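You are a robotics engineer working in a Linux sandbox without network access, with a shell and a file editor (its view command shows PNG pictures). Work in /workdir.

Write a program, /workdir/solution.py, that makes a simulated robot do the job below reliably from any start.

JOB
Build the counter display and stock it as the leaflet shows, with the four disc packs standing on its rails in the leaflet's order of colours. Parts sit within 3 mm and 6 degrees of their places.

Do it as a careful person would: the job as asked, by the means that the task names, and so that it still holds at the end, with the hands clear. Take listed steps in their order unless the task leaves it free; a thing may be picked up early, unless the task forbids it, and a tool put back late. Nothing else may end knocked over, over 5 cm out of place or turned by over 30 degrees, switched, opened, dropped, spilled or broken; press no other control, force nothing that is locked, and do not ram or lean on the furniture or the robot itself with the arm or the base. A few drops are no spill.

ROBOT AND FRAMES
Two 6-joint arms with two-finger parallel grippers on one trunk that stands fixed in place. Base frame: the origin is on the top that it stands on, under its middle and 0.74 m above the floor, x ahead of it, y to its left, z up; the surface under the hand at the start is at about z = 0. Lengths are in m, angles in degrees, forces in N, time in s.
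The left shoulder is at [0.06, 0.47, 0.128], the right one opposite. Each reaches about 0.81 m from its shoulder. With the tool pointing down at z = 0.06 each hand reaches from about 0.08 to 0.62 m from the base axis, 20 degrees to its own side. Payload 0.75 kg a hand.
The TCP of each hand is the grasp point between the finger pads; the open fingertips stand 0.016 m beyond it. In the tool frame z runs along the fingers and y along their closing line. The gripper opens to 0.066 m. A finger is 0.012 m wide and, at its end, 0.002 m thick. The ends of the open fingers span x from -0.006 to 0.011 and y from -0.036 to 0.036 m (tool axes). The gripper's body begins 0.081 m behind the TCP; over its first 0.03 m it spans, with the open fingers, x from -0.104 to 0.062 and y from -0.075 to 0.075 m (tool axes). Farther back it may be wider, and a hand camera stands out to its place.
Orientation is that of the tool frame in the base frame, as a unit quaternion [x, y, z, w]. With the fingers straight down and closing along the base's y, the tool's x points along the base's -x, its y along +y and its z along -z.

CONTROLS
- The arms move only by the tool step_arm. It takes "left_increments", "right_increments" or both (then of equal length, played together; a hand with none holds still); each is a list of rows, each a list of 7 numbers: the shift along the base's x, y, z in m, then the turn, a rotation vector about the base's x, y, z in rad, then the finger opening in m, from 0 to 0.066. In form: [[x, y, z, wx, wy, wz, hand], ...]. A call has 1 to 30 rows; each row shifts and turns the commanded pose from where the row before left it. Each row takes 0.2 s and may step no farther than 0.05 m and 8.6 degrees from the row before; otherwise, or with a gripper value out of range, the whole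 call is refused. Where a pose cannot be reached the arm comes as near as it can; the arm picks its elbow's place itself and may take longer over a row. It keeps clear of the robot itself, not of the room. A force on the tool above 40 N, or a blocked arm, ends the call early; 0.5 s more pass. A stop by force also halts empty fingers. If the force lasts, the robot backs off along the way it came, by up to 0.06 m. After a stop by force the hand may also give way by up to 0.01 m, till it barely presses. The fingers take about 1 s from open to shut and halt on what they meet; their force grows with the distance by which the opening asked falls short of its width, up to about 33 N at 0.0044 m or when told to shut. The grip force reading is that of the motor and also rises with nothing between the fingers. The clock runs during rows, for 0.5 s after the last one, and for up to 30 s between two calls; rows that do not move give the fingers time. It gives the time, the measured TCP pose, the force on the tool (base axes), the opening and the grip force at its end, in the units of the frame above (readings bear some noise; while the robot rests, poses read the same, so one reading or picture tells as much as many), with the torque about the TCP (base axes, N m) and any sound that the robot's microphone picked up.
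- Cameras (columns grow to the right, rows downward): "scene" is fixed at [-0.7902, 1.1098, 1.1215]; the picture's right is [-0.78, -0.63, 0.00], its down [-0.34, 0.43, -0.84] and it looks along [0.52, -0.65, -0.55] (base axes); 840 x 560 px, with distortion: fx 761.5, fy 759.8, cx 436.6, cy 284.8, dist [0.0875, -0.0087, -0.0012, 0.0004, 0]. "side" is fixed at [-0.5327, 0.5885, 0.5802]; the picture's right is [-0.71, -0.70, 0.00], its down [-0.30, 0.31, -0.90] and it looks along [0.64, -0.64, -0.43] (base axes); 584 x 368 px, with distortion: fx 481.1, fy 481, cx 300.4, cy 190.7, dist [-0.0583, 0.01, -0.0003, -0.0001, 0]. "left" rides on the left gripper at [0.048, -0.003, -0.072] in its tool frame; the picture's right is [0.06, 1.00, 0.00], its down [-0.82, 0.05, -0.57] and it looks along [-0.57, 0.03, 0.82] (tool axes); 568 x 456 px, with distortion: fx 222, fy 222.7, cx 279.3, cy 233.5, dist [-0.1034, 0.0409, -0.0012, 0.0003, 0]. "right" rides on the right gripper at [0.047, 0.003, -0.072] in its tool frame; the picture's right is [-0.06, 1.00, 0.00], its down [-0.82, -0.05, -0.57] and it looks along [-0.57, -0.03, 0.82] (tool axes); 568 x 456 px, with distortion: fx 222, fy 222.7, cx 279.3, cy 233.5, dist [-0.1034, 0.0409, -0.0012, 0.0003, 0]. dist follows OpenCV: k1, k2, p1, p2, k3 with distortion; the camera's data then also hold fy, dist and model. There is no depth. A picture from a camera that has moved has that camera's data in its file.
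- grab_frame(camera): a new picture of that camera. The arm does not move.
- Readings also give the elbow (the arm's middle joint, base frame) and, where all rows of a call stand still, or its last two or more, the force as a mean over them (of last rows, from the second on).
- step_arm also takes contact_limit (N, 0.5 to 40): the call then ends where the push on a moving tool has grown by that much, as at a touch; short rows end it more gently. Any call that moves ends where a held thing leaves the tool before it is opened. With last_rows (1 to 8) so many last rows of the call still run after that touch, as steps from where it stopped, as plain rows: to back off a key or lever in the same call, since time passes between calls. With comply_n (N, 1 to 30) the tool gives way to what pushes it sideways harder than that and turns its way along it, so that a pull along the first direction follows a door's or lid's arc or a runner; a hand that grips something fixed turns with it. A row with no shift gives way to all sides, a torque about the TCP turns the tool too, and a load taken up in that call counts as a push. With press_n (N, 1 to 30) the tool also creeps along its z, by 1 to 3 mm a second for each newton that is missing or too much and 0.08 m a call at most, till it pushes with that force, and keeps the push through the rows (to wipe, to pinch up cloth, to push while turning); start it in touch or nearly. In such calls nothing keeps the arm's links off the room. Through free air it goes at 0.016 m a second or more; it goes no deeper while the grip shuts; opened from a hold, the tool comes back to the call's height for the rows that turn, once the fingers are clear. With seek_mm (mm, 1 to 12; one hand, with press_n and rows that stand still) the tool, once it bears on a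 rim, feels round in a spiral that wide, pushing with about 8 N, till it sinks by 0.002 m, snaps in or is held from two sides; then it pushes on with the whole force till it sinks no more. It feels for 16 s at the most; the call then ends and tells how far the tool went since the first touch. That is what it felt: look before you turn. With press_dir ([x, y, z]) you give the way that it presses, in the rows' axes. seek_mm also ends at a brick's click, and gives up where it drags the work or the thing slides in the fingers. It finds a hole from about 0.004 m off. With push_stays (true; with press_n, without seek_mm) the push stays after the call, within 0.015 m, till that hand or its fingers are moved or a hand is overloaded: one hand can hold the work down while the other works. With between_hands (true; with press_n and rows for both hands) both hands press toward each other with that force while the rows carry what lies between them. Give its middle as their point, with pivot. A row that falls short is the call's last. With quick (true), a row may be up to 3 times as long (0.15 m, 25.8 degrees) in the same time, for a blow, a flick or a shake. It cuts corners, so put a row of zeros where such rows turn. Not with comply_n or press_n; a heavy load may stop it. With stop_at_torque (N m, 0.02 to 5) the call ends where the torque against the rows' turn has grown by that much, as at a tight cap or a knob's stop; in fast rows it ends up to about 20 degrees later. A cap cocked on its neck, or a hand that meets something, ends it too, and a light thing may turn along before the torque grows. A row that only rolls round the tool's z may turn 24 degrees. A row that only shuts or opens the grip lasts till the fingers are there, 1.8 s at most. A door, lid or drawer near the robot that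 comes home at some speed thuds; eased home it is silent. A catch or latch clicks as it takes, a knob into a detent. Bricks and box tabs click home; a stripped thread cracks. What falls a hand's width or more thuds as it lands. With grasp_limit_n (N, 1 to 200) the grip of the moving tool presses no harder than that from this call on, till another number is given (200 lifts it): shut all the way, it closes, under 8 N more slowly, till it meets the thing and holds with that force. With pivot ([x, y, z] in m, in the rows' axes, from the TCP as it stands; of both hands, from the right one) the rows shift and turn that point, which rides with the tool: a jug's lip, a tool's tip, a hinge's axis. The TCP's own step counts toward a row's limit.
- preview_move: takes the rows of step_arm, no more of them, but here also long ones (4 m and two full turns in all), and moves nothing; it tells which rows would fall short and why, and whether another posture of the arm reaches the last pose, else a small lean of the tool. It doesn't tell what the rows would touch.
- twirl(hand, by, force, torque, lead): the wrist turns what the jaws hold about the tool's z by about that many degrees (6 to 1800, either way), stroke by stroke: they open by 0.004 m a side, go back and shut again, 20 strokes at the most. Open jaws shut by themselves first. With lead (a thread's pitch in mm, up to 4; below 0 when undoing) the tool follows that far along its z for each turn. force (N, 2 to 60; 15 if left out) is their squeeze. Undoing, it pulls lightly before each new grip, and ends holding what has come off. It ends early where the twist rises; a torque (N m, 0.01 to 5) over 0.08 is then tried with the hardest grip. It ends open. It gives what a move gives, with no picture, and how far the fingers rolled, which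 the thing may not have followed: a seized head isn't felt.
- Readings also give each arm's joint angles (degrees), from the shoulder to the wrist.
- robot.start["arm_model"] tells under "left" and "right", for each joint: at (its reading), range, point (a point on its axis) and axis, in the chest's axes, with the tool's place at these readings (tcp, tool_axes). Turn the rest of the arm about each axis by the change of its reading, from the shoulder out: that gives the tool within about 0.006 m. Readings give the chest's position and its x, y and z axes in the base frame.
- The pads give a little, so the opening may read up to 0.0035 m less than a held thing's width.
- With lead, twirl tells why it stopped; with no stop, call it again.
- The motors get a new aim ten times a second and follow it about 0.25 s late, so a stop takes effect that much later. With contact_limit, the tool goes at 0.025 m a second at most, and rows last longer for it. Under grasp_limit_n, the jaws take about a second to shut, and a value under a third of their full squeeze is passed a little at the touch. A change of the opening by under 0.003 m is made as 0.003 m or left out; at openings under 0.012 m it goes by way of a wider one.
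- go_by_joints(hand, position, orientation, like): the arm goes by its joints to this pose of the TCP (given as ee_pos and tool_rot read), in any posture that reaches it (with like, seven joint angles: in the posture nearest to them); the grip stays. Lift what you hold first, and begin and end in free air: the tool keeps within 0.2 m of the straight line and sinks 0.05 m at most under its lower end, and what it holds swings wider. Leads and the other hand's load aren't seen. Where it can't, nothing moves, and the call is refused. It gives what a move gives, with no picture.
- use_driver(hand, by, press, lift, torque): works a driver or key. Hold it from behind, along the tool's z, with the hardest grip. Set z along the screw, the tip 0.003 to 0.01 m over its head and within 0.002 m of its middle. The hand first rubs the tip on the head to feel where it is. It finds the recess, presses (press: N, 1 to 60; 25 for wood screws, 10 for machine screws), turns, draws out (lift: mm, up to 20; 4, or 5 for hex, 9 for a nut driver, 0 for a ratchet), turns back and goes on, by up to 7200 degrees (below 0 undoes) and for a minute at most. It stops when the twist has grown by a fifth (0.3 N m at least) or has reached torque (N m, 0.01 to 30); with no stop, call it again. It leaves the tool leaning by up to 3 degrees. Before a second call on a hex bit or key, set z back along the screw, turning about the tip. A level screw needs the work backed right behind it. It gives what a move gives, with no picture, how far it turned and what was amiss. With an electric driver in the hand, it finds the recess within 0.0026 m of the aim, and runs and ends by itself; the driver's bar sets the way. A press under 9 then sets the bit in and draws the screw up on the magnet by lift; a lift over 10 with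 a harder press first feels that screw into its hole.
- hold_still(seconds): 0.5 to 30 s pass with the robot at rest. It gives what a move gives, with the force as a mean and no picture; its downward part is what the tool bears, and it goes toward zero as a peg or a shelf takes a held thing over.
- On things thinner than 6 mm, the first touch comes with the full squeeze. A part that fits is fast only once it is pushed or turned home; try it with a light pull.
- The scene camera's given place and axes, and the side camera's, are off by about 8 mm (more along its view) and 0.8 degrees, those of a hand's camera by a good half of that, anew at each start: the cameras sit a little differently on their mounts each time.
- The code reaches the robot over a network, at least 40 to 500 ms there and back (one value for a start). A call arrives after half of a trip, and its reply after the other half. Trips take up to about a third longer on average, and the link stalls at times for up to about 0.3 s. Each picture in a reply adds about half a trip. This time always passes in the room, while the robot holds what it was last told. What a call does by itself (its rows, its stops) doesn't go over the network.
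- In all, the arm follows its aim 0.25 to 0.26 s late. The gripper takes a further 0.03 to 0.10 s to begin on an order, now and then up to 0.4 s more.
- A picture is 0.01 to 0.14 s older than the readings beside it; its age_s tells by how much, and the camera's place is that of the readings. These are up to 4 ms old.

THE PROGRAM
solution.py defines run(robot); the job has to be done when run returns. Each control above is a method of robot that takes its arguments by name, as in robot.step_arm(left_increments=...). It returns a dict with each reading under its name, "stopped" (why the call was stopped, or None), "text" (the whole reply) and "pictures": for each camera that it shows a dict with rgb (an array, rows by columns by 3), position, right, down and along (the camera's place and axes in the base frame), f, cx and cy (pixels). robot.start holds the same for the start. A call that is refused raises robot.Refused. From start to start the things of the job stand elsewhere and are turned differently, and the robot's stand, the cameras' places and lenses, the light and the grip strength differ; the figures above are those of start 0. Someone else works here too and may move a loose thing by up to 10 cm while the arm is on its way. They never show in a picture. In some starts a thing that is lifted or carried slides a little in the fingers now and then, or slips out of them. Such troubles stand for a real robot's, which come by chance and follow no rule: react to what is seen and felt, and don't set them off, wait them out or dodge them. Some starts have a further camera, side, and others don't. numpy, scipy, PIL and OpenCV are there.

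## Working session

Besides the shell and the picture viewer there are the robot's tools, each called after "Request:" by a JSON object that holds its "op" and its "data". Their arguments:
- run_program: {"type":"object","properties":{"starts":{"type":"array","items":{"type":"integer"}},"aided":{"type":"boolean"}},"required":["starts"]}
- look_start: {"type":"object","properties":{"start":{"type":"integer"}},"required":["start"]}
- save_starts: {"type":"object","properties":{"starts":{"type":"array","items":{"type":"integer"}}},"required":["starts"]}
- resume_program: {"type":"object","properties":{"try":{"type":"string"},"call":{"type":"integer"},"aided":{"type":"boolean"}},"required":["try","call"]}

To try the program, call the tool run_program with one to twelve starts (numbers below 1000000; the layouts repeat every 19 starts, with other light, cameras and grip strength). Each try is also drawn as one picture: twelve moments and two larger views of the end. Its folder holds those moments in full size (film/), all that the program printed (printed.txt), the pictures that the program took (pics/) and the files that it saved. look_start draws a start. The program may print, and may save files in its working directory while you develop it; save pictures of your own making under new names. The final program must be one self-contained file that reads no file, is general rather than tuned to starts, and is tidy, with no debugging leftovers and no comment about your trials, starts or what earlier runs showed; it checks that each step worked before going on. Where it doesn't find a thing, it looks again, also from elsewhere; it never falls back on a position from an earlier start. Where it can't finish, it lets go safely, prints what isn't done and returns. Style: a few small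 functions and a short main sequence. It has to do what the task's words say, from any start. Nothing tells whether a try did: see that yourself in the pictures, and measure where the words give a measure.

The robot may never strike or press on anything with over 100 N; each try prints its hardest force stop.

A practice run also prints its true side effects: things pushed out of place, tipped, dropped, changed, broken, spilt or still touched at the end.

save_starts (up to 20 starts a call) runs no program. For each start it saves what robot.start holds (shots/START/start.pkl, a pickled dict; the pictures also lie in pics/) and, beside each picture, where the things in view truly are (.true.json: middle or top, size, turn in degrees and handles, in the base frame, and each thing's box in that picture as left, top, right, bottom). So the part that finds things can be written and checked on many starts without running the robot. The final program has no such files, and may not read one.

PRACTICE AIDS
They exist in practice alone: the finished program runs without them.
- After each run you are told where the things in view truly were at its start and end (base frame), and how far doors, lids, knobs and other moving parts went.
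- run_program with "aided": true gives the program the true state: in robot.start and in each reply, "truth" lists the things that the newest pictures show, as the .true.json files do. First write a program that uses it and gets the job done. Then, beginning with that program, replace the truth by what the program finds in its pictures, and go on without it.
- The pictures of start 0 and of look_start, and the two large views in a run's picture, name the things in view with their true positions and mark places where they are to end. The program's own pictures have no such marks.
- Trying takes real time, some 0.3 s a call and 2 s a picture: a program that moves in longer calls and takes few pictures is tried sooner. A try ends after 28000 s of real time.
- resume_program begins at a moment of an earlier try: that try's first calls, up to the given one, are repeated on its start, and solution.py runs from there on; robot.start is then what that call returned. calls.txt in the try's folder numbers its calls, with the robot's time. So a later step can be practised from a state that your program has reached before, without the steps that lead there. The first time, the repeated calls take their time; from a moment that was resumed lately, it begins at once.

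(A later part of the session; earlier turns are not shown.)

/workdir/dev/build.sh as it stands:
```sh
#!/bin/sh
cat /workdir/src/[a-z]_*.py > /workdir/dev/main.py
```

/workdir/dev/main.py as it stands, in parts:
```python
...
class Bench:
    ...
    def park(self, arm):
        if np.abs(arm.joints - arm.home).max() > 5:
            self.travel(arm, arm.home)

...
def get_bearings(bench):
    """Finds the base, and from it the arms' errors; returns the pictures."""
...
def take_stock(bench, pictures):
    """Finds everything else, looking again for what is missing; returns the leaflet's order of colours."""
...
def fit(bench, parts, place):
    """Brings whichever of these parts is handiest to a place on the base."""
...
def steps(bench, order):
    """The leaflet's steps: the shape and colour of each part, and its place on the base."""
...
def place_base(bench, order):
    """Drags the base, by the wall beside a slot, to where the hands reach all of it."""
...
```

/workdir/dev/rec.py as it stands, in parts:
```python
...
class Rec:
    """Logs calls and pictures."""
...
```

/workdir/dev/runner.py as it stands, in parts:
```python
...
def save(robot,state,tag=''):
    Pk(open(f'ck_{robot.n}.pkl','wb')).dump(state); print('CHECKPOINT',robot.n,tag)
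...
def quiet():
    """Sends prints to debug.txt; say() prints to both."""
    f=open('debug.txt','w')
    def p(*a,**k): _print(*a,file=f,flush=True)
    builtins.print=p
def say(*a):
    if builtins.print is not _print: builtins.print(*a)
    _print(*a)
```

```bash
cd /workdir; cat src/i_bench.py src/j_handle.py
```

```text
# ---------------------------------------------------------------- the bench and what is on it

UNKNOWN = Thing("unknown", Shape(None, slab("xyz", 0, 130, -100, 720, -700, 700), slab("xyz", 0, 270, 450, 720, -700, 700),
                                 step=500), np.eye(4))
MIDDLE = (0.29, 0.01, 0.02)
SPOTS = ((0.5, 0, 0.1), (0.46, 0.28, 0), (0.3, 0.38, 0), (0.15, 0.25, 0), (0.14, 0, 0))


class Bench:
    def __init__(self, robot):
        self.arms = [Arm(robot, "left", 470), Arm(robot, "right", -470)]
        self.fixed = [Thing("mast", MAST, np.eye(4)), Thing("wall", WALL, np.eye(4)),
                      Thing("stand", STAND, shift(60, 470)), Thing("stand", STAND, shift(60, -470))]
        self.things, self.unknown = [], [UNKNOWN]

    @property
    def base(self):
        return self.things[0]

    def look(self):
        return [arm.look() for arm in self.arms]

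    def other(self, arm):
        return self.arms[arm is self.arms[0]]

    def named(self, name):
        return [thing for thing in self.things if thing.name == name]

    def group(self, carrier):
        return [carrier] + [thing for thing in self.things if thing.carrier is carrier]

    def without(self, *left_out):
        return [thing for thing in self.things + self.fixed if thing not in left_out]

    def around(self, arm, *left_out):
        """All that one arm has to keep clear of, and that may hide something from its camera."""
        other = self.other(arm)
        return self.without(arm.load, *left_out) + other.body(other.joints, other.opening)

    def travel(self, arm, joints):
        things = self.around(arm) + self.unknown
        load = carry(inv(arm.grip), arm.load.shape.points[::4]) if arm.load else np.zeros((0, 3))
        arm.trim = np.zeros(6)
        arm.follow(arm.route(arm.joints, joints, lambda q: arm.clearance(q, max(arm.opening, arm.asked), things, load)),
                   0.6 if arm.load else 1.0, rest=3)

    def park(self, arm):
        if np.abs(arm.joints - arm.home).max() > 5:
            self.travel(arm, arm.home)

    def views(self, arm, target, distances, count, avoid=()):
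        """Joint angles, drawn at random, at which the hand is in the clear and its camera faces the target."""
        found, things = [], self.around(arm) + self.unknown + list(avoid)
        for _ in range(40 * count):
            yaw, pitch, roll, far = RANDOM.uniform((-180, -30, -20, distances[0]), (180, 45, 20, distances[1]))
            tool = turn("z", yaw) @ turn("y", -pitch) @ turn("x", roll) @ DOWN
            tool[:3, 3] = target - tool[:3, :3] @ (arm.mount[:3, 3] + far * np.array([-0.35, 0, 0.94]))
            joints = arm.model.joints(tool)
            if len(found) < count and margin(joints) > 10 and arm.clearance(joints, WIDE, things) > 0.025:
                found.append(joints)
        return found

    def tour(self, arm, targets, distances, each):
        """Pictures of each target from postures that differ as much as may be."""
        self.park(self.other(arm))
        stops, pictures = [], []
        for target in targets:
            choice, chosen = np.array(self.views(arm, np.array(target), distances, 12 * each)), [0]
            while len(chosen) < min(each, len(choice)):
                chosen.append(np.linalg.norm((choice[:, None] - choice[chosen]) * [1, 1, 1, 1, 1, 0.5], axis=2).min(1).argmax())
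            stops += [choice[i] for i in chosen if i < len(choice)]
        while stops:
            joints = stops.pop(np.argmin([np.abs((q - arm.joints) / [1, 1, 1, 2, 2, 2]).max() for q in stops]))
            try:
                self.travel(arm, joints)
                pictures.append(arm.look())
            except Trouble as trouble:
                print(f"A view was left out: {trouble}.")
        return pictures

    def survey(self):
        return [picture for arm in self.arms for picture in self.tour(
            arm, np.array(SPOTS) * [1, np.sign(arm.shoulder[1, 3]), 1], (0.27, 0.36), 2)]

    def watch(self, arm, things, avoid=()):
        """Brings a hand's camera to where it tells most about these things."""
        others, prior = self.around(arm, *things), np.linalg.inv(doubt(things[0].pose, LOOSE))

        def worth(joints):
            pixels, _, J = edge_terms(View(arm, joints, WIDE), things, others, 2000)
            J = J[np.unique(pixels // 4, axis=0, return_index=True)[1]]
            return np.linalg.slogdet(J.T @ J / 4 + prior)[1]

        choice = self.views(arm, things[0].middle, (0.15, 0.28), 120, avoid)
        if not choice:
            raise Trouble(f"no clear view of the {things[0].name}")
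        arm.asked = WIDE
        self.travel(arm, max(choice, key=worth))


def get_bearings(bench):
    """Finds the base, and from it the arms' errors; returns the pictures."""
    for arm in bench.arms:
        bench.park(arm)
        arm.anchor()
    base, target = Thing("base", BASE, shift(z=22)), MIDDLE
    for _ in range(4):
        pictures = [picture for arm in bench.arms for picture in bench.tour(arm, [target], (0.22, 0.34), 7)]
        for arm in bench.arms:
            arm.tone = table_tone([picture for picture in pictures if picture.arm is arm])
        base.pose = propose(vote(pictures), [base], [shift(z=22)], FLAT)[0][0]
        if calibrate(bench.arms, base, pictures):
            bench.things = [base]
            return pictures
        target = base.middle
    raise Trouble("the base was not found")


def supplies():
    """The other things of the job in groups that stand together, each with its carrier first."""
    def carried(carrier, *parts):
        return [carrier] + [Thing(name, shape, place, carrier=carrier) for name, shape, place in parts]

    leaning = shift(z=5) @ turn("x", -29.3)
    return [carried(Thing("plan", PLAN, leaning), ("leaflet", LEAFLET, leaning)),
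            carried(Thing("rack", RACK, shift(z=20)), ("side", SIDE, shift(-55, 0, 20)), ("side", SIDE, shift(0, 0, 20)),
                    ("tag", TAG, shift(52, 0, 20))),
            carried(Thing("sign rest", SIGN_REST, np.eye(4)), ("sign", SIGN, shift(z=5))),
            carried(Thing("rail rest", RAIL_REST, np.eye(4)), ("rail", RAIL, shift(0, -26, 19)), ("rail", RAIL, shift(0, 26, 19))),
            [Thing("pack rest", PACK_REST, np.eye(4))],
            *[[Thing("pack", DISC, shift(z=35), colour)] for colour in PACK_COLOURS]]


PACK_RESTS = [shift(z=35), shift(z=10) @ turn("y", 90), shift(z=30) @ turn("y", 45)]


def take_stock(bench, pictures):
    """Finds everything else, looking again for what is missing; returns the leaflet's order of colours."""
    missing = supplies()
    for _ in range(3):
        pictures = pictures + bench.survey()
        votes = None
        for group in list(missing):
            if votes is None:
                votes = vote(pictures, *bench.named("leaflet"))
                erase(votes, bench.without())
            rests, slack = (PACK_RESTS, LOOSE) if group[0].shape is DISC else ([group[0].pose], FLAT)
            if find(pictures, votes, group, rests, slack, bench.things) > FAIR + 0.05:
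                missing.remove(group)
                bench.things += group
                erase(votes, group)
                if group[0].shape is PLAN:
                    bench.fixed.append(Thing("tent", TENT, group[0].pose @ turn("x", 29.3) @ shift(z=-5)))
                    votes = None
        if not missing:
            bench.unknown = []
            plan = bench.named("plan")[0]
            return read_order(pictures, plan, bench.without(*bench.group(plan)))
    raise Trouble("not found: " + ", ".join(group[-1].name for group in missing))


# ---------------------------------------------------------------- handling parts

LEAN = 12
ENTRIES = {RAIL: (21, 2.5, 3), DISC: (14, 3, 4), SIGN: (38, 1.4, 1.1), TAG: (18, 1.5, 0.28)}
PRESS = np.array([0, 0, -2.0])


def show(T):
    return (offset(T) / spread(1, 1, 1, 1, 1, 1)).round(1)


def close_on(arm, part, grip):
    """Slides the open fingers over a part and shuts them."""
    tool = part.pose @ grip.tool
    arm.settle(tool @ shift(z=-32), 0.0015)
    arm.slide(tool)
    print("      at", show(inv(tool) @ arm.tool))
    arm.grasp(0.0)
    error = offset(inv(tool) @ arm.tool)
    print("      shut", show(inv(tool) @ arm.tool), arm.opening)
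    if abs(arm.opening - grip.width + 0.001) > 0.0025:
        raise Trouble(f"the fingers missed the {part.name}")
    arm.load, arm.grip, part.carrier = part, grip.tool @ nudge(error * [1, 0, 1, 0, 1, 0]), None


def let_go(arm, opening):
    """Takes the strain out of the arm, opens the fingers and draws them back."""
    arm.side = np.zeros(6)
    arm.slide(arm.tool)
    tool, arm.load = arm.tool, None
    arm.grasp(opening)
    print("      opened", show(inv(tool) @ arm.tool))
    arm.slide(tool @ BACK)
    print("      back", show(inv(tool) @ arm.tool))


def pick(bench, part, hold):
    """Grips a part where it stands and lifts it clear."""
    arm, grip = hold.arm, hold.grip
    bench.park(bench.other(arm))
    part.pose, arm.asked = hold.place, grip.loose
    bench.travel(arm, arm.model.joints(part.pose @ grip.tool @ BACK))
    before = part.pose
    pictures, group = [arm.look()], bench.group(part.carrier or part)
    m1 = refine(pictures, group, spread(4, 4, 0.5, 0.4, 0.4, 2), bench.around(arm, *group))
    match = refine(pictures, [part], spread(1.5, 1.5, 0.3, 1, 1, 1), bench.around(arm, part))
    print("   pick", part.name, round(m1, 2), round(match, 2), show(inv(before) @ part.pose))
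    if min(m1, match) < FAIR:
        raise Trouble(f"the {part.name} is not where it was")
    close_on(arm, part, grip)
    arm.slide(shift(z=HOVER[part.shape]) @ arm.tool, speed=0.5)


def hands(bench):
    return [thing for arm in bench.arms for thing in arm.body(arm.joints, arm.opening)]


def see_grip(bench, arm, pictures):
    """Sees how the part lies in the fingers, searching wider where it seems to have slid; returns the match."""
    part, best = arm.load, (0.0, np.eye(4))
    before = part.pose
    for slack, handicap in ((1, 0), (3, 0.06), (8, 0.12)):
        sizes = spread(1.5 * slack, 1, 1.5 * slack, 1, 2.5 * slack, 1)
        motion, match, _ = align(pictures, [part], doubt(arm.tool @ shift(5, 0, 10), sizes), bench.without(part) + hands(bench))
        if match - handicap > best[0]:
            best = match - handicap, motion
        if best[0] > GOOD + 0.06:
            break
    if best[0] > FAIR:
        part.pose = best[1] @ part.pose
        arm.grip = inv(part.pose) @ arm.tool
    print("      grip", slack, round(best[0], 2), show(inv(before) @ part.pose))
    return best[0]


def see_display(bench):
    """A picture from each hand, with its camera's place corrected by what it shows of the display."""
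    pictures, display = bench.look(), bench.group(bench.base)
    frame = [thing for thing in display if thing.shape is not DISC]
    others, before = bench.without(*frame) + hands(bench), bench.base.pose
    motion, match, _ = align(pictures, frame, doubt(before, spread(2, 2, 0.3, 0.1, 0.1, 1)), others)
    if match < FAIR:
        raise Trouble("the display is not where it was")
    move(display, motion)
    print("      display", round(match, 2), show(inv(before) @ bench.base.pose))
    for picture in pictures:
        motion, match, _ = align([picture], frame, doubt(picture.camera, spread(1, 1, 1, 0.2, 0.2, 0.2)), others, 10)
        print("         camera", round(match, 2), show(inv(before) @ motion @ before))
        if match > FAIR:
            picture.camera = inv(motion) @ picture.camera
    return pictures


def hand_over(bench, giver, taker, place, likeness):
    part, grip = giver.arm.load, taker.grip
    bench.travel(giver.arm, giver.arm.model.joints(place @ giver.arm.grip))
    taker.arm.asked = grip.loose
    bench.travel(taker.arm, taker.arm.model.joints(part.pose @ likeness @ grip.tool @ BACK))
    if see_grip(bench, giver.arm, bench.look()) < FAIR:
        raise Trouble(f"the {part.name} was not seen in the fingers")
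    part.pose, giver.arm.grip = part.pose @ likeness, inv(likeness) @ giver.arm.grip
    close_on(taker.arm, part, grip)
    let_go(giver.arm, giver.grip.loose)
    bench.park(giver.arm)


def tuck_in(bench, arm, goal):
    """Leans a side so that one edge of its tab finds the slot, draws that edge to the wall and rights the side."""
    def at(edge, x, z, lean, yaw=0):
        return goal @ edge @ shift(x, 0, 15 + z) @ turn("z", yaw) @ turn("y", lean) @ inv(edge) @ arm.grip

    def where(t):
        print("      " + t, show(inv(edge) @ shift(z=-15) @ inv(goal) @ arm.load.pose @ edge))

    edge = max((turn("z", a) @ shift(4.5, 0, -15) for a in (0, 180)),
               key=lambda e: ease(arm, [(at(e, 0, z, LEAN), arm.opening) for z in (-4, 4)], bench.around(arm)))
    drag = PRESS + 1.5 * (goal @ edge)[:3, 0]
    arm.settle(at(edge, -2.5, 5, LEAN), 0.0015)
    arm.slide(at(edge, -2.5, -2, LEAN), speed=0.5, force=PRESS); where("down")
    arm.slide(*[at(edge, x, -3, LEAN) for x in np.linspace(-2.5, 0.3, 6)], force=drag); where("drag")
    arm.slide(*[at(edge, 0.3, -4, LEAN, yaw) for yaw in (1, 2, 0, -2, 0, 1, -1, 0)], force=drag); where("yaw")
    for depth, needed in ((-5, -1.5), (-10, -3), (-15, -8)):
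        if (inv(goal) @ arm.load.pose @ edge)[2, 3] > needed * MM:
            return False
        arm.slide(at(edge, 0.3, depth, 0), force=PRESS); where("deeper")
    return True


def feel_in(bench, arm, goal):
    """Lowers a part step by step; where it is held up, it is lifted and tried wherever the opening may still be."""
    height, *window = ENTRIES[arm.load.shape]
    spots = np.stack(np.meshgrid(*[np.arange(-4, 4.01, 0.1)] * 2), -1)
    chance, aim, bias = np.exp(-0.5 * ((spots / 1.3) ** 2).sum(2)), np.zeros(2), np.zeros(2)
    arm.settle(goal @ shift(z=height) @ arm.grip)
    for _ in range(30):
        target = max(height - 5, -2)
        arm.slide(goal @ shift(*(aim + bias), target) @ arm.grip, speed=0.7)
        *landed, height = (inv(goal) @ arm.load.pose)[:3, 3] / MM
        print("      feel", aim.round(1), show(inv(goal) @ arm.load.pose))
        if height < 2.5:
            arm.slide(goal @ shift(*landed) @ arm.grip, force=PRESS)
            return True
        bias = np.clip(bias + 0.5 * (aim - landed), -2.5, 2.5)
        if height > target + 2.5:
            for tried, weight in ((landed, 0.85), (aim, 0.15)):
                chance *= 1 - weight * np.exp(-0.5 * (((spots - tried) / window) ** 2).sum(2))
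            aim = spots.reshape(-1, 2)[cv2.GaussianBlur(chance, (0, 0), 7 * window[0], None, 7 * window[1]).argmax()]
            arm.slide(shift(z=2.5) @ arm.tool, goal @ shift(*(aim + bias), height + 2.5) @ arm.grip)
            height += 1
    return False


def miss(part, goal):
    """How far the farthest point of a part lies from where it belongs."""
    points = carry(inv(goal) @ part.pose, part.shape.points[::5])
    return np.abs(part.shape.distance(points)).max()


def set_in(bench, hold, place):
    """Sets the held part into its place on the base, and lets go once the pictures show it there."""
    arm, part, base = hold.arm, hold.arm.load, bench.base
    hover = shift(z=HOVER[part.shape])
    bench.travel(arm, arm.model.joints(hover @ base.pose @ place @ arm.grip))
    bench.watch(bench.other(arm), [part], arm.body(arm.model.joints(base.pose @ place @ arm.grip @ BACK), WIDE))
    for _ in range(5):
        if see_grip(bench, arm, see_display(bench)) < FAIR:
            raise Trouble(f"the {part.name} was not seen in the fingers")
        if (tuck_in if part.shape is SIDE else feel_in)(bench, arm, base.pose @ place):
            see_grip(bench, arm, see_display(bench))
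            print("   set", part.name, show(inv(base.pose @ place) @ part.pose), round(miss(part, base.pose @ place) / MM, 1))
            if miss(part, base.pose @ place) < 0.004:
                let_go(arm, hold.grip.snug)
                pictures = see_display(bench)
                part.pose, part.carrier = base.pose @ place, base
                motion, match, _ = align(pictures, [part], doubt(part.pose, LOOSE), bench.without(part) + hands(bench))
                print("   left", round(match, 2), show(inv(part.pose) @ motion @ part.pose))
                return
        arm.slide(pose(place=[0, 0, (hover @ base.pose @ place)[2, 3] - part.pose[2, 3]]) @ arm.tool, speed=0.5)
    raise Trouble(f"the {part.name} did not go in")


def fit(bench, parts, place):
    """Brings whichever of these parts is handiest to a place on the base."""
    options = []
    for part in parts:
        things = bench.without(part)
        options.append((*plan(holds(bench.arms, part, part.pose, things, False),
                              holds(bench.arms, part, bench.base.pose @ place, things, True), part, things), part))
    score, first, last, meeting_place, part = max(options, key=lambda option: option[0])
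    if score <= 0:
        raise Trouble(f"no way to grip the {part.name} and set it in")
    place = inv(bench.base.pose) @ last.place
    pick(bench, part, first)
    if meeting_place:
        hand_over(bench, first, last, *meeting_place)
    set_in(bench, last, place)


def steps(bench, order):
    """The leaflet's steps: the shape and colour of each part, and its place on the base."""
    ends = sorted((shift(-97), shift(97)), key=lambda place: (bench.base.pose @ place)[1, 3])
    return [*[(SIDE, "beech", place) for place in ends],
            (RAIL, "beech", shift(0, 14, 20)), (RAIL, "beech", shift(0, -34, 20)),
            *[(DISC, colour, shift(41.5 * (i - 1.5), -10, 52)) for i, colour in enumerate(order)],
            (SIGN, "maroon", shift(0, 50, 78)), (TAG, "beech", shift(0, -61.7, 0))]


def best_drag(bench, order):
    """A hold on the base and a path to where all parts can be set in, if they cannot where it lies."""
    base, todo, jobs = bench.base, steps(bench, order), []
    for i in (9, 0, 1, 8):
        part = [thing for thing in bench.things if thing.shape is todo[i][0]][-1]
        picks = holds(bench.arms, part, part.pose, bench.without(part), False)
        jobs.append((part, todo[i][2], picks, [(shape, place) for shape, _, place in todo[:i]]))
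    things = bench.without(base)
    best = workability(bench.arms, base, jobs, things), None, None
    print("   workability", round(best[0], 2))
    if best[0] < 0.15:
        handles = sorted(holds(bench.arms, base, base.pose, things, False), key=lambda hold: -hold.score)
        for hold in {(hold.arm, hold.grip.tool[0, 3] > 0): hold for hold in handles[::-1]}.values():
            for path in drags(base, hold, things)[::4]:
                handicap = 1 + 0.05 * len(path)
                score = workability(bench.arms, Thing(base.name, BASE, path[-1]), jobs, things, best[0] * handicap) / handicap
                best = max(best, (score, hold, path), key=lambda entry: entry[0])
        print("   drag", round(best[0], 2), best[1] and (best[1].arm.name, len(best[2]), best[2][-1][:2, 3].round(3), round(heading(best[2][-1]))))
    return best[1:]


def place_base(bench, order):
    """Drags the base, by the wall beside a slot, to where the hands reach all of it."""
    hold, path = best_drag(bench, order)
    if hold:
        arm, base = hold.arm, bench.base
        pick(bench, base, hold)
        for place in path:
            tool = place @ arm.grip
            arm.slide(tool, speed=0.7, force=2 * unit(tool[:3, 3] - arm.tool[:3, 3]))
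            print("      drag", show(inv(tool) @ arm.tool), show(inv(place) @ base.pose))
        let_go(arm, hold.grip.snug)
        base.pose = shift(*base.pose[:2, 3] / MM, 22) @ turn("z", heading(base.pose))
        before = base.pose
        match = refine(bench.tour(arm, [base.middle], (0.22, 0.3), 2), [base], 2 * FLAT, bench.without(base))
        print("   dragged", match, show(inv(before) @ base.pose))
        if match < FAIR:
            raise Trouble("the base is not where it was left")
```

```bash
cd /workdir; cat dev/rec.py; cat > solution.py <<'EOF'
import sys; sys.path.insert(0,'/workdir/dev')
from runner import *
def run(robot):
    robot=Rec(robot); t0=time.process_time(); quiet()
    bench=Bench(robot); order=take_stock(bench,get_bearings(bench)); save(robot,(bench,order,-1),'stock')
    try:
        place_base(bench,order)
    except Trouble as e:
        save(robot,(bench,order,-1),'trouble'); say('TROUBLE base',e,robot.n); return
    save(robot,(bench,order,0),'base')
    for i,(shape,colour,place) in enumerate(steps(bench,order)):
        try:
            fit(bench,[t for t in bench.things if t.shape is shape and t.colour==colour and t.carrier is not bench.base],place)
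        except Trouble as e:
            save(robot,(bench,order,i),'trouble'); say('TROUBLE',i,e,robot.n); return
        save(robot,(bench,order,i+1),str(i))
    for arm in bench.arms: bench.park(arm)
    say('DONE',time.process_time()-t0)
EOF
sh dev/build.sh; python -c "import sys; sys.path.insert(0,'dev'); import runner"
```

```text
import json,pickle,os,time
class Rec:
    """Logs calls and pictures."""
    def __init__(s,robot):
        s.r=robot; s.start=robot.start; s.Refused=robot.Refused; s.n=0; s.log=open('log.jsonl','w'); s.last=robot.start; s.note={}
        os.makedirs('my',exist_ok=True); pickle.dump(robot.start,open('start.pkl','wb'))
    def __getattr__(s,name):
        def f(**k):
            r=getattr(s.r,name)(**k); s.n+=1
            if 'left_ee_pos' in r: s.last=r
            d={a:b for a,b in r.items() if a not in('pictures','arm_model')}; d.update(n=s.n,call=name,args=k,**s.note)
            s.log.write(json.dumps(d,default=lambda o:o.tolist())+'\n'); s.log.flush()
            if name=='step_arm':
                ex=[l for l in r['text'].split('\n') if l.split(':')[0] not in s.start and 'joints allow' not in l and 'mean force' not in l]
                if r['stopped'] or ex: print('  !',s.n,r['stopped'],ex)
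            return r
        return f
```

Request:
{"op": "run_program", "data": {"starts": [44,50,52,57]}}

```text
start 44: the program ran to its end; ended at 1300 s after 628 calls; force stops 0; side effects: none; picture: runs/020_start44/film.png
truly, at the start (base frame, m): display base middle [0.411, -0.016, 0.011], turned 98.0 degrees; display side middle [0.396, 0.262, 0.069], turned -85.0 degrees; display side middle [0.401, 0.207, 0.069], turned -85.0 degrees; price tag middle [0.401, 0.155, 0.025], turned -85.0 degrees; header sign middle [0.262, 0.244, 0.035], turned -97.0 degrees; beaded rail middle [0.279, -0.35, 0.019], turned -80.0 degrees; beaded rail middle [0.33, -0.341, 0.019], turned -80.0 degrees; disc pack middle [0.412, -0.518, 0.035], turned -6.0 degrees; disc pack middle [0.221, -0.147, 0.035], turned 15.0 degrees; disc pack middle [0.539, -0.376, 0.035], turned -21.0 degrees; disc pack middle [0.117, -0.284, 0.035], turned -57.0 degrees; parts rack middle [0.396, 0.207, 0.01], turned -85.0 degrees; pack rest middle [0.42, -0.295, 0.007], turned -90.0 degrees; sign rest middle [0.262, 0.244, 0.008], turned -97.0 degrees; rail rest middle [0.304, -0.346, 0.011], turned -80.0 degrees; leaflet middle [0.621, -0.005, 0.133], turned -88.0 degrees
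truly, at the end (base frame, m): display base middle [0.388, -0.005, 0.011], turned 170.0 degrees; display side middle [0.291, 0.005, 0.071], turned 170.0 degrees; display side middle [0.482, -0.029, 0.071], turned 170.0 degrees; price tag middle [0.4, 0.09, 0.002], turned 171.0 degrees; header sign middle [0.378, -0.056, 0.13], turned -10.0 degrees; beaded rail middle [0.385, -0.021, 0.042], turned 170.0 degrees; beaded rail middle [0.393, 0.027, 0.042], turned -10.0 degrees; disc pack middle [0.45, -0.008, 0.073], turned -10.0 degrees; disc pack middle [0.411, -0.001, 0.073], turned -10.0 degrees; disc pack middle [0.37, 0.006, 0.073], turned 170.0 degrees; disc pack middle [0.328, 0.014, 0.073], turned 170.0 degrees; rail rest middle [0.303, -0.346, 0.011], turned -80.0 degrees; sign rest middle [0.262, 0.244, 0.008], turned -97.0 degrees; pack rest middle [0.42, -0.295, 0.007], turned -90.0 degrees; parts rack middle [0.396, 0.211, 0.01], turned -85.0 degrees; clamp bar middle [0.265, -0.72, 0.016], turned -90.0 degrees
DONE 126.555721284

start 50: the program ran to its end; ended at 476 s after 159 calls; force stops 0; side effects: none; picture: runs/020_start50/film.png
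truly, at the start (base frame, m): display base middle [0.252, 0.024, 0.011], turned -3.0 degrees; display side middle [0.411, 0.274, 0.069], turned -93.0 degrees; display side middle [0.408, 0.219, 0.069], turned -93.0 degrees; price tag middle [0.4, 0.168, 0.025], turned -93.0 degrees; header sign middle [0.209, 0.25, 0.035], turned -99.0 degrees; beaded rail middle [0.191, -0.204, 0.019], turned -119.0 degrees; beaded rail middle [0.236, -0.229, 0.019], turned -119.0 degrees; disc pack middle [0.499, -0.412, 0.035], turned -74.0 degrees; disc pack middle [0.504, -0.262, 0.035], turned 174.0 degrees; disc pack middle [0.383, -0.41, 0.035], turned -115.0 degrees; disc pack middle [0.417, -0.17, 0.04], turned -86.0 degrees; pack rest middle [0.42, -0.198, 0.007], turned -86.0 degrees; parts rack middle [0.403, 0.219, 0.01], turned -93.0 degrees; rail rest middle [0.212, -0.216, 0.011], turned -119.0 degrees; sign rest middle [0.209, 0.25, 0.008], turned -99.0 degrees; leaflet middle [0.592, 0.02, 0.133], turned -93.0 degrees
truly, at the end (base frame, m): display base middle [0.321, 0.039, 0.011], turned -50.0 degrees; display side middle [0.411, 0.274, 0.069], turned -93.0 degrees; display side middle [0.389, -0.03, 0.071], turned -50.0 degrees; price tag middle [0.4, 0.168, 0.025], turned -93.0 degrees; header sign middle [0.209, 0.25, 0.035], turned -99.0 degrees; beaded rail middle [0.191, -0.204, 0.019], turned -119.0 degrees; beaded rail middle [0.236, -0.229, 0.019], turned -119.0 degrees; disc pack middle [0.499, -0.412, 0.035], turned -74.0 degrees; disc pack middle [0.504, -0.262, 0.035], turned 174.0 degrees; disc pack middle [0.383, -0.41, 0.035], turned -115.0 degrees; disc pack middle [0.417, -0.17, 0.04], turned -86.0 degrees; pack rest middle [0.42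, -0.198, 0.007], turned -86.0 degrees; rail rest middle [0.212, -0.216, 0.011], turned -119.0 degrees; leaflet middle [0.592, 0.02, 0.133], turned -93.0 degrees; parts rack middle [0.403, 0.22, 0.01], turned -93.0 degrees; sign rest middle [0.209, 0.25, 0.008], turned -99.0 degrees
TROUBLE 1 no clear way for the right arm 159

start 52: the program ran to its end; ended at 1203 s after 490 calls; force stops 0; side effects: none; picture: runs/020_start52/film.png
truly, at the start (base frame, m): display base middle [0.338, 0.004, 0.011], turned -11.0 degrees; display side middle [0.392, 0.26, 0.069], turned -97.0 degrees; display side middle [0.385, 0.205, 0.069], turned -97.0 degrees; price tag middle [0.374, 0.154, 0.025], turned -97.0 degrees; header sign middle [0.23, 0.239, 0.035], turned -84.0 degrees; beaded rail middle [0.208, -0.22, 0.019], turned -86.0 degrees; beaded rail middle [0.26, -0.216, 0.019], turned -86.0 degrees; disc pack middle [0.347, -0.475, 0.035], turned 36.0 degrees; disc pack middle [0.361, -0.238, 0.035], turned 175.0 degrees; disc pack middle [0.536, -0.304, 0.035], turned -158.0 degrees; disc pack middle [0.556, -0.454, 0.035], turned -125.0 degrees; pack rest middle [0.413, -0.26, 0.007], turned -92.0 degrees; parts rack middle [0.38, 0.206, 0.01], turned -97.0 degrees; rail rest middle [0.233, -0.218, 0.011], turned -86.0 degrees; sign rest middle [0.23, 0.239, 0.008], turned -84.0 degrees; leaflet middle [0.605, 0.019, 0.133], turned -85.0 degrees
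truly, at the end (base frame, m): display base middle [0.187, 0.058, 0.011], turned -36.0 degrees; display side middle [0.113, 0.122, 0.071], turned -36.0 degrees; display side middle [0.27, 0.007, 0.071], turned -36.0 degrees; price tag middle [0.152, 0.011, 0.027], turned -36.0 degrees; header sign middle [0.218, 0.101, 0.13], turned 144.0 degrees; beaded rail middle [0.197, 0.073, 0.042], turned 144.0 degrees; beaded rail middle [0.169, 0.032, 0.042], turned 144.0 degrees; disc pack middle [0.132, 0.089, 0.073], turned -36.0 degrees; disc pack middle [0.165, 0.065, 0.073], turned -36.0 degrees; disc pack middle [0.2, 0.04, 0.073], turned 144.0 degrees; disc pack middle [0.234, 0.015, 0.073], turned -36.0 degrees; sign rest middle [0.231, 0.239, 0.008], turned -84.0 degrees; rail rest middle [0.235, -0.218, 0.011], turned -86.0 degrees; pack rest middle [0.413, -0.26, 0.007], turned -92.0 degrees; parts rack middle [0.38, 0.209, 0.01], turned -97.0 degrees; clamp bar middle [0.265, -0.72, 0.016], turned -90.0 degrees
DONE 161.39318017

start 57: the program ran to its end; ended at 228 s after 82 calls; force stops 0; side effects: none; picture: runs/020_start57/film.png
truly, at the start (base frame, m): display base middle [0.238, 0.05, 0.011], turned -8.0 degrees; display side middle [0.351, 0.307, 0.069], turned -78.0 degrees; display side middle [0.363, 0.254, 0.069], turned -78.0 degrees; price tag middle [0.369, 0.202, 0.025], turned -78.0 degrees; header sign middle [0.215, 0.281, 0.035], turned -114.0 degrees; beaded rail middle [0.216, -0.246, 0.019], turned -86.0 degrees; beaded rail middle [0.268, -0.243, 0.019], turned -86.0 degrees; disc pack middle [0.269, -0.428, 0.035], turned -85.0 degrees; disc pack middle [0.04, -0.27, 0.035], turned 2.0 degrees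; disc pack middle [0.1, -0.127, 0.035], turned -86.0 degrees; disc pack middle [0.425, -0.46, 0.035], turned -72.0 degrees; leaflet middle [0.569, -0.002, 0.133], turned -90.0 degrees; rail rest middle [0.241, -0.244, 0.011], turned -86.0 degrees; parts rack middle [0.358, 0.252, 0.01], turned -78.0 degrees; pack rest middle [0.37, -0.245, 0.007], turned -90.0 degrees; sign rest middle [0.215, 0.281, 0.008], turned -114.0 degrees
truly, at the end (base frame, m): display base middle [0.311, 0.035, 0.011], turned -7.0 degrees; display side middle [0.351, 0.307, 0.069], turned -78.0 degrees; display side middle [0.363, 0.254, 0.069], turned -78.0 degrees; price tag middle [0.369, 0.202, 0.025], turned -78.0 degrees; header sign middle [0.215, 0.281, 0.035], turned -114.0 degrees; beaded rail middle [0.216, -0.246, 0.019], turned -86.0 degrees; beaded rail middle [0.268, -0.243, 0.019], turned -86.0 degrees; disc pack middle [0.269, -0.428, 0.035], turned -85.0 degrees; disc pack middle [0.04, -0.27, 0.035], turned 2.0 degrees; disc pack middle [0.1, -0.127, 0.035], turned -86.0 degrees; disc pack middle [0.425, -0.46, 0.035], turned -72.0 degrees; sign rest middle [0.215, 0.281, 0.008], turned -114.0 degrees; rail rest middle [0.241, -0.244, 0.011], turned -86.0 degrees; parts rack middle [0.358, 0.252, 0.01], turned -78.0 degrees; pack rest middle [0.37, -0.245, 0.007], turned -90.0 degrees; clamp bar middle [0.215, -0.67, 0.016], turned -90.0 degrees
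TROUBLE base the base is not where it was 82
```

```bash
cd /workdir; grep -v "found\|CHECK" runs/020_start44/debug.txt | cut -c1-160 | awk '/^tag/{f=1} f||/workab|drag|left|set /' | head -150
```

```text
   workability 0.0
   drag 0.24 ('left', 19, array([ 0.374, -0.01 ]), 173)
      drag [ 2.2 -0.6 -0.3 -0.5 -0.  -0.8] [ 0.7 -3.8  1.2  0.   0.4  0.8]
      drag [ 8.7 -6.4 -0.4  0.6  1.  -0.7] [  6.5 -10.1  -0.7  -1.   -0.6   0.7]
      drag [-2.6  1.9 -0.9 -0.9 -0.5 -1. ] [-1.9  0.7  2.6  0.5  0.9  1. ]
      drag [ 2.9 -2.1 -0.6 -0.4  0.2 -0.6] [ 2.1 -4.1  1.3 -0.2  0.3  0.6]
      drag [-3.4  2.9 -0.7 -0.6 -1.1 -1.1] [-2.9  1.5  1.8  1.1  0.6  1.1]
      drag [-5.1  4.1 -0.7 -0.6 -0.9 -0.3] [-4.2  4.7  1.8  0.9  0.6  0.3]
      drag [-8.3  3.6 -0.5 -0.5 -1.1  0.4] [-3.7  9.2  1.4  1.1  0.5 -0.4]
      drag [-11.3   2.7  -0.6  -0.4  -1.4   0.5] [-2.8 12.5  1.3  1.4  0.4 -0.5]
      drag [-9.1  0.7 -0.4 -0.2 -0.6  1. ] [-0.8 11.2  0.9  0.6  0.2 -1. ]
      drag [-5.1 -0.7 -0.8 -0.1  0.2  1.4] [ 0.6  7.8  1.  -0.2  0.1 -1.4]
      drag [-10.9  -3.7  -0.7   0.4  -1.3   0.2] [ 3.8 11.6 -0.1  1.3 -0.4 -0.2]
      drag [-8.7 -5.2 -0.7  0.4 -0.8  0.9] [ 5.2 10.5 -0.   0.8 -0.3 -0.9]
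      drag [ 4.5  2.3 -0.6 -0.5  1.   1.2] [-2.5 -2.3  1.6 -1.   0.5 -1.2]
      drag [ 2.9  0.2 -0.4 -0.4  0.7  1.1] [-0.4 -1.   1.2 -0.7  0.4 -1.1]
      drag [ 0.9  0.  -0.  -0.2  0.5  1.4] [-0.2  1.8  0.5 -0.5  0.2 -1.4]
      drag [ 1.8  1.7 -0.2 -0.5  0.7  0.6] [-1.8 -0.8  1.3 -0.7  0.5 -0.6]
      drag [-2.5 -0.8 -0.8  0.3 -0.3  0.2] [ 0.8  3.   0.2  0.3 -0.3 -0.2]
      drag [-2.1 -2.6 -0.2 -0.4  0.3  1.5] [ 2.4  4.9  1.  -0.3  0.4 -1.5]
      drag [ 4.8 10.2 -2.1 -1.2  0.2 -0.1] [-10.4  -5.    4.5  -0.2   1.2   0.1]
   dragged 0.7116664441483886 [ 1.2  1.8 -0.   0.  -0.  -1.3]
side  0.41 left 0.76 tilt 40 elbow 121 left 0.54 tilt 40 elbow 40  37 3
side  0.41 left 0.76 tilt 40 elbow 111 left 0.54 tilt 40 elbow 40  36 3
      drag [ 0.   0.  -2.6 -0.3 12.7 -0.1]
   set side [ 0.2  0.8  2.8 -0.1  1.2 -0.2] 3.8
   left 0.8 [ 0.2  0.   0.4  0.4 -0.1  0.2]
side  0.78 left 0.88 tilt 10 elbow 103 left 0.88 tilt 10 elbow 71  38 12
      drag [ 0.3  1.8 -2.9  0.4 11.9  0. ]
   set side [ 0.1  0.4  0.9 -0.2 -0.2  0.3] 1.2
   left 0.79 [ 0.   0.2  0.3  0.5 -0.2 -0.1]
   set rail [ 0.5 -0.4 -0.2 -0.1 -0.1 -0.1] 0.7
   left 0.62 [ 0.6 -0.4 -0.   2.3  0.   0.1]
   set rail [ 1.4  0.3 -0.1 -0.  -0.1 -0.1] 1.5
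   left 0.66 [ 0.6  0.2  0.  -1.6  0.1 -0. ]
   set pack [ 1.3  0.3 -0.4  1.2  0.8  0.6] 1.9
   left 0.81 [ 0.9  0.5 -0.4  2.3  0.5  0.2]
   set pack [-2.1  1.4  0.2  0.4 -0.1  0.1] 2.6
   left 0.94 [-1.8  0.6 -0.4 -0.5 -0.   0. ]
   set pack [ 1.9 -1.2 -0.4  0.8  0.  -0.1] 2.3
   left 0.9 [ 1.8 -0.5 -0.5 -0.7  0.2 -0.1]
   set pack [-0.2  1.5  0.8  2.4  0.2  0.1] 1.7
   left 0.86 [-0.4  0.7 -0.7  2.8  0.1 -0.2]
sign  0.48 left 0.70 tilt 45 elbow 133 left 0.69 tilt 45 elbow 56  66 40
   set sign [ 0.3 -0.1  0.7  0.   0.   0. ] 0.8
   left 0.79 [0.2 0.  0.7 0.  0.1 0. ]
tag   0.48 left 0.69 tilt 20 elbow 89 left 0.69 tilt 20 elbow 67  49 9
   pick tag 0.81 0.79 [-0.2 -0.3 -0.1  0.1 -0.9 -0.3]
      at [-1.  -1.4 -1.5  0.2 -0.3 -0.2]
      shut [-1.4 -1.1 -1.4  0.3 -0.3 -0.1] 0.0427
      display 0.63 [ 0.7 -0.8  0.5  0.1  0.2 -0. ]
         camera 0.61 [-0.9 -0.4  0.1  0.1 -0.1 -0.1]
         camera 0.75 [-0.1  0.4 -0.1  0.1  0.  -0.1]
      grip 8 0.58 [ 1.3  0.1 -8.2 -0.6 -0.1  0.2]
      feel [0. 0.] [-0.5  1.4 15.   0.4  0.1 -0.2]
      feel [0. 0.] [-0.8  1.9 14.8  0.9 -0.   0. ]
      feel [ 0.  -0.3] [-0.5 -2.  14.8  0.2  0.5  0.1]
      feel [0.  0.4] [ 0.9  2.8 14.8  0.6  0.4 -0.1]
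      feel [ 0.  -0.6] [-1.2 -1.6 14.6  0.4  0.5  0. ]
      feel [0.  0.5] [ 1.4  2.3 14.6  0.5  0.4 -0.7]
      feel [ 0.  -0.1] [ 0.  -0.7 14.5  0.7 -0.  -0.2]
      feel [0.  0.8] [-1.9  0.2 14.5  0.5  0.8 -0.2]
      feel [0. 1.] [ 0.3  0.5 14.4  0.2  0.3 -0.2]
      feel [0.  1.2] [ 0.8  3.2 13.9  0.8  0.3  0.2]
      feel [0.  1.2] [-0.   0.7 13.9  0.8  0.2  0.2]
      feel [ 0.2 -1.1] [ 0.4 -0.9 13.5  0.7  0.4  0.1]
      feel [ 0.3 -0.2] [-0.6 -2.4 13.2  0.4  0.3  0.1]
      feel [0.1 1.4] [ 1.   2.4 12.9  0.3  0.3 -0.2]
      feel [ 0.4 -0.1] [ 0.4  0.4 12.4  0.7  0.4 -0.1]
      feel [0.1 1.4] [-0.4 -2.1  9.8 -0.2  0.1 -0. ]
      feel [0.1 1.4] [-1.7 -0.3  7.6  0.4  0.7 -0.1]
      feel [0.1 1.3] [ 1.3  1.7  6.2  0.1  0.6 -0.3]
      feel [ 0.7 -1.4] [ 0.7 -1.   3.7  0.3  0.4  0.2]
      feel [ 0.7 -1.4] [ 0.9 -1.6  0.7  0.2  0.2  0. ]
      display 0.62 [-0.3  0.2 -0.2  0.   0.1 -0.1]
         camera 0.45 [-0.5 -0.4  0.1  0.   0.   0.1]
         camera 0.74 [ 0.1  0.3  0.2  0.1 -0.  -0.1]
      grip 1 0.7 [ -1.1  -0.7  -2.7 -10.    1.2   0.6]
   set tag [  1.6  -4.6  -5.2 -10.6   0.9   0.3] 8.6
      display 0.64 [-0.  -0.2  0.3  0.   0.   0.1]
         camera 0.64 [-0.8 -0.6  0.2  0.  -0.1 -0. ]
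         camera 0.74 [ 0.1  0.4  0.   0.  -0.1 -0.2]
      grip 8 0.61 [-0.3 -6.5  2.4 -5.8  0.6  0.6]
      feel [0. 0.] [ 0.5  2.2 13.1  0.3  0.4 -0. ]
      feel [0. 0.] [ 0.3  2.5 13.   0.6  0.3 -0.2]
      feel [ 0.  -0.3] [-2.1 -1.5 13.   0.6  0.3  0.2]
      feel [0.  0.4] [ 0.7  1.2 13.   0.4  0.2 -0.1]
      feel [ 0.  -0.5] [-0.3  0.1 12.7  0.7  0.5 -0.1]
      feel [ 0.  -0.8] [-2.1 -1.8 12.8  0.5  0.8 -0. ]
      feel [ 0.  -0.8] [-0.2  0.  12.7  0.6  0.7  0.1]
      feel [ 0.1 -0.9] [ 1.3 -0.  12.5  0.8  0.2 -0.1]
      feel [-0.2  0.7] [-0.4  0.1 12.4  0.7  0.3  0.1]
      feel [ 0.1 -0.9] [ 0.5 -1.5 12.6  0.8  0.4 -0.1]
      feel [-0.2  0.8] [ 0.1  1.4 12.5  0.4  0.4 -0.2]
      feel [ 0.  -0.8] [ 0.1 -1.5 12.4  0.5  0.4 -0.1]
      feel [-0.1 -0.7] [-1.  -1.2 12.4  0.4  0.2  0.2]
      feel [-0.1  0.7] [ 1.1  2.1 12.2  0.5  0.4 -0.3]
      feel [-0.1  0.7] [-1.4  0.5 12.5  0.4  0.7 -0. ]
      feel [ 0.  -0.6] [ 0.5 -3.8  8.  -0.2 -0.1  0.1]
      feel [ 0.  -0.6] [-1.2 -2.9  3.5  0.1  0.   0.4]
      feel [ 0.  -0.6] [-2.2 -1.6  1.4  0.2  0.3  0.5]
      display 0.61 [ 0.2  0.2  0.2 -0.  -0.1 -0.2]
         camera 0.62 [-1.2 -1.3 -0.6  0.1 -0.   0.1]
         camera 0.74 [-0.   0.3 -0.   0.  -0.  -0.1]
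      grip 1 0.7 [ 0.6  1.5  1.3  1.9 -0.4 -1.5]
   set tag [-0.8 -3.1 -1.5  1.   0.2 -2.3] 4.4
      display 0.54 [-0.3 -0.8 -0.2 -0.1  0.2  0.5]
         camera 0.57 [-0.7 -0.6 -0.1  0.1  0.  -0.2]
         camera 0.73 [ 0.1  0.8 -0.1  0.1 -0.1 -0.4]
      grip 8 0.56 [-0.9 -4.7 -0.3 -6.8  0.1  0.4]
      feel [0. 0.] [-2.   0.4 15.2  0.5  0.4  0.2]
      feel [0. 0.] [ 0.3  1.2 12.1  0.   0.4 -0. ]
      feel [0. 0.] [-0.4  1.7 11.5  0.8  0.2  0.2]
      feel [ 0.  -0.3] [ 0.9 -2.3  8.1  0.2  0.3 -0.1]
      feel [ 0.  -0.3] [ 0.2 -2.1  5.4  0.2  0.3 -0.1]
      feel [ 0.  -0.3] [-1.1 -1.2  3.6  0.3 -0.   0.7]
      feel [0.  0.4] [-1.6  0.2  3.3  0.2  0.4  0.3]
      feel [ 0.1 -0.5] [ 0.8 -0.2  1.5  0.1  0.2 -0.2]
      display 0.57 [-0.1 -0.1 -0.6 -0.   0.   0. ]
         camera 0.65 [-0.5 -0.2  0.1  0.2 -0.1 -0.3]
         camera 0.73 [ 0.2  0.8  0.3  0.1 -0.1 -0.4]
      grip 1 0.72 [ 1.   2.4 -0.4  4.2 -0.2 -0.6]
   set tag [ 2.1 -0.6 -2.2  3.6  0.2 -0.9] 3.3
      opened [ 0.2 -0.   0.6 -0.3 -0.3  0.3]
      back [  0.8  -1.3 -49.7  -0.1  -0.   -0.3]
      display 0.61 [-0.2  0.3 -0.1 -0.  -0.  -0.1]
         camera 0.67 [-0.5 -0.6  0.3  0.1 -0.1 -0.1]
         camera 0.74 [ 0.4  0.6  0.4  0.1 -0.2 -0.3]
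   left 0.47 [  3.3  -0.7  -0.1 -19.5   0.5   2. ]
DONE 126.555721284
```

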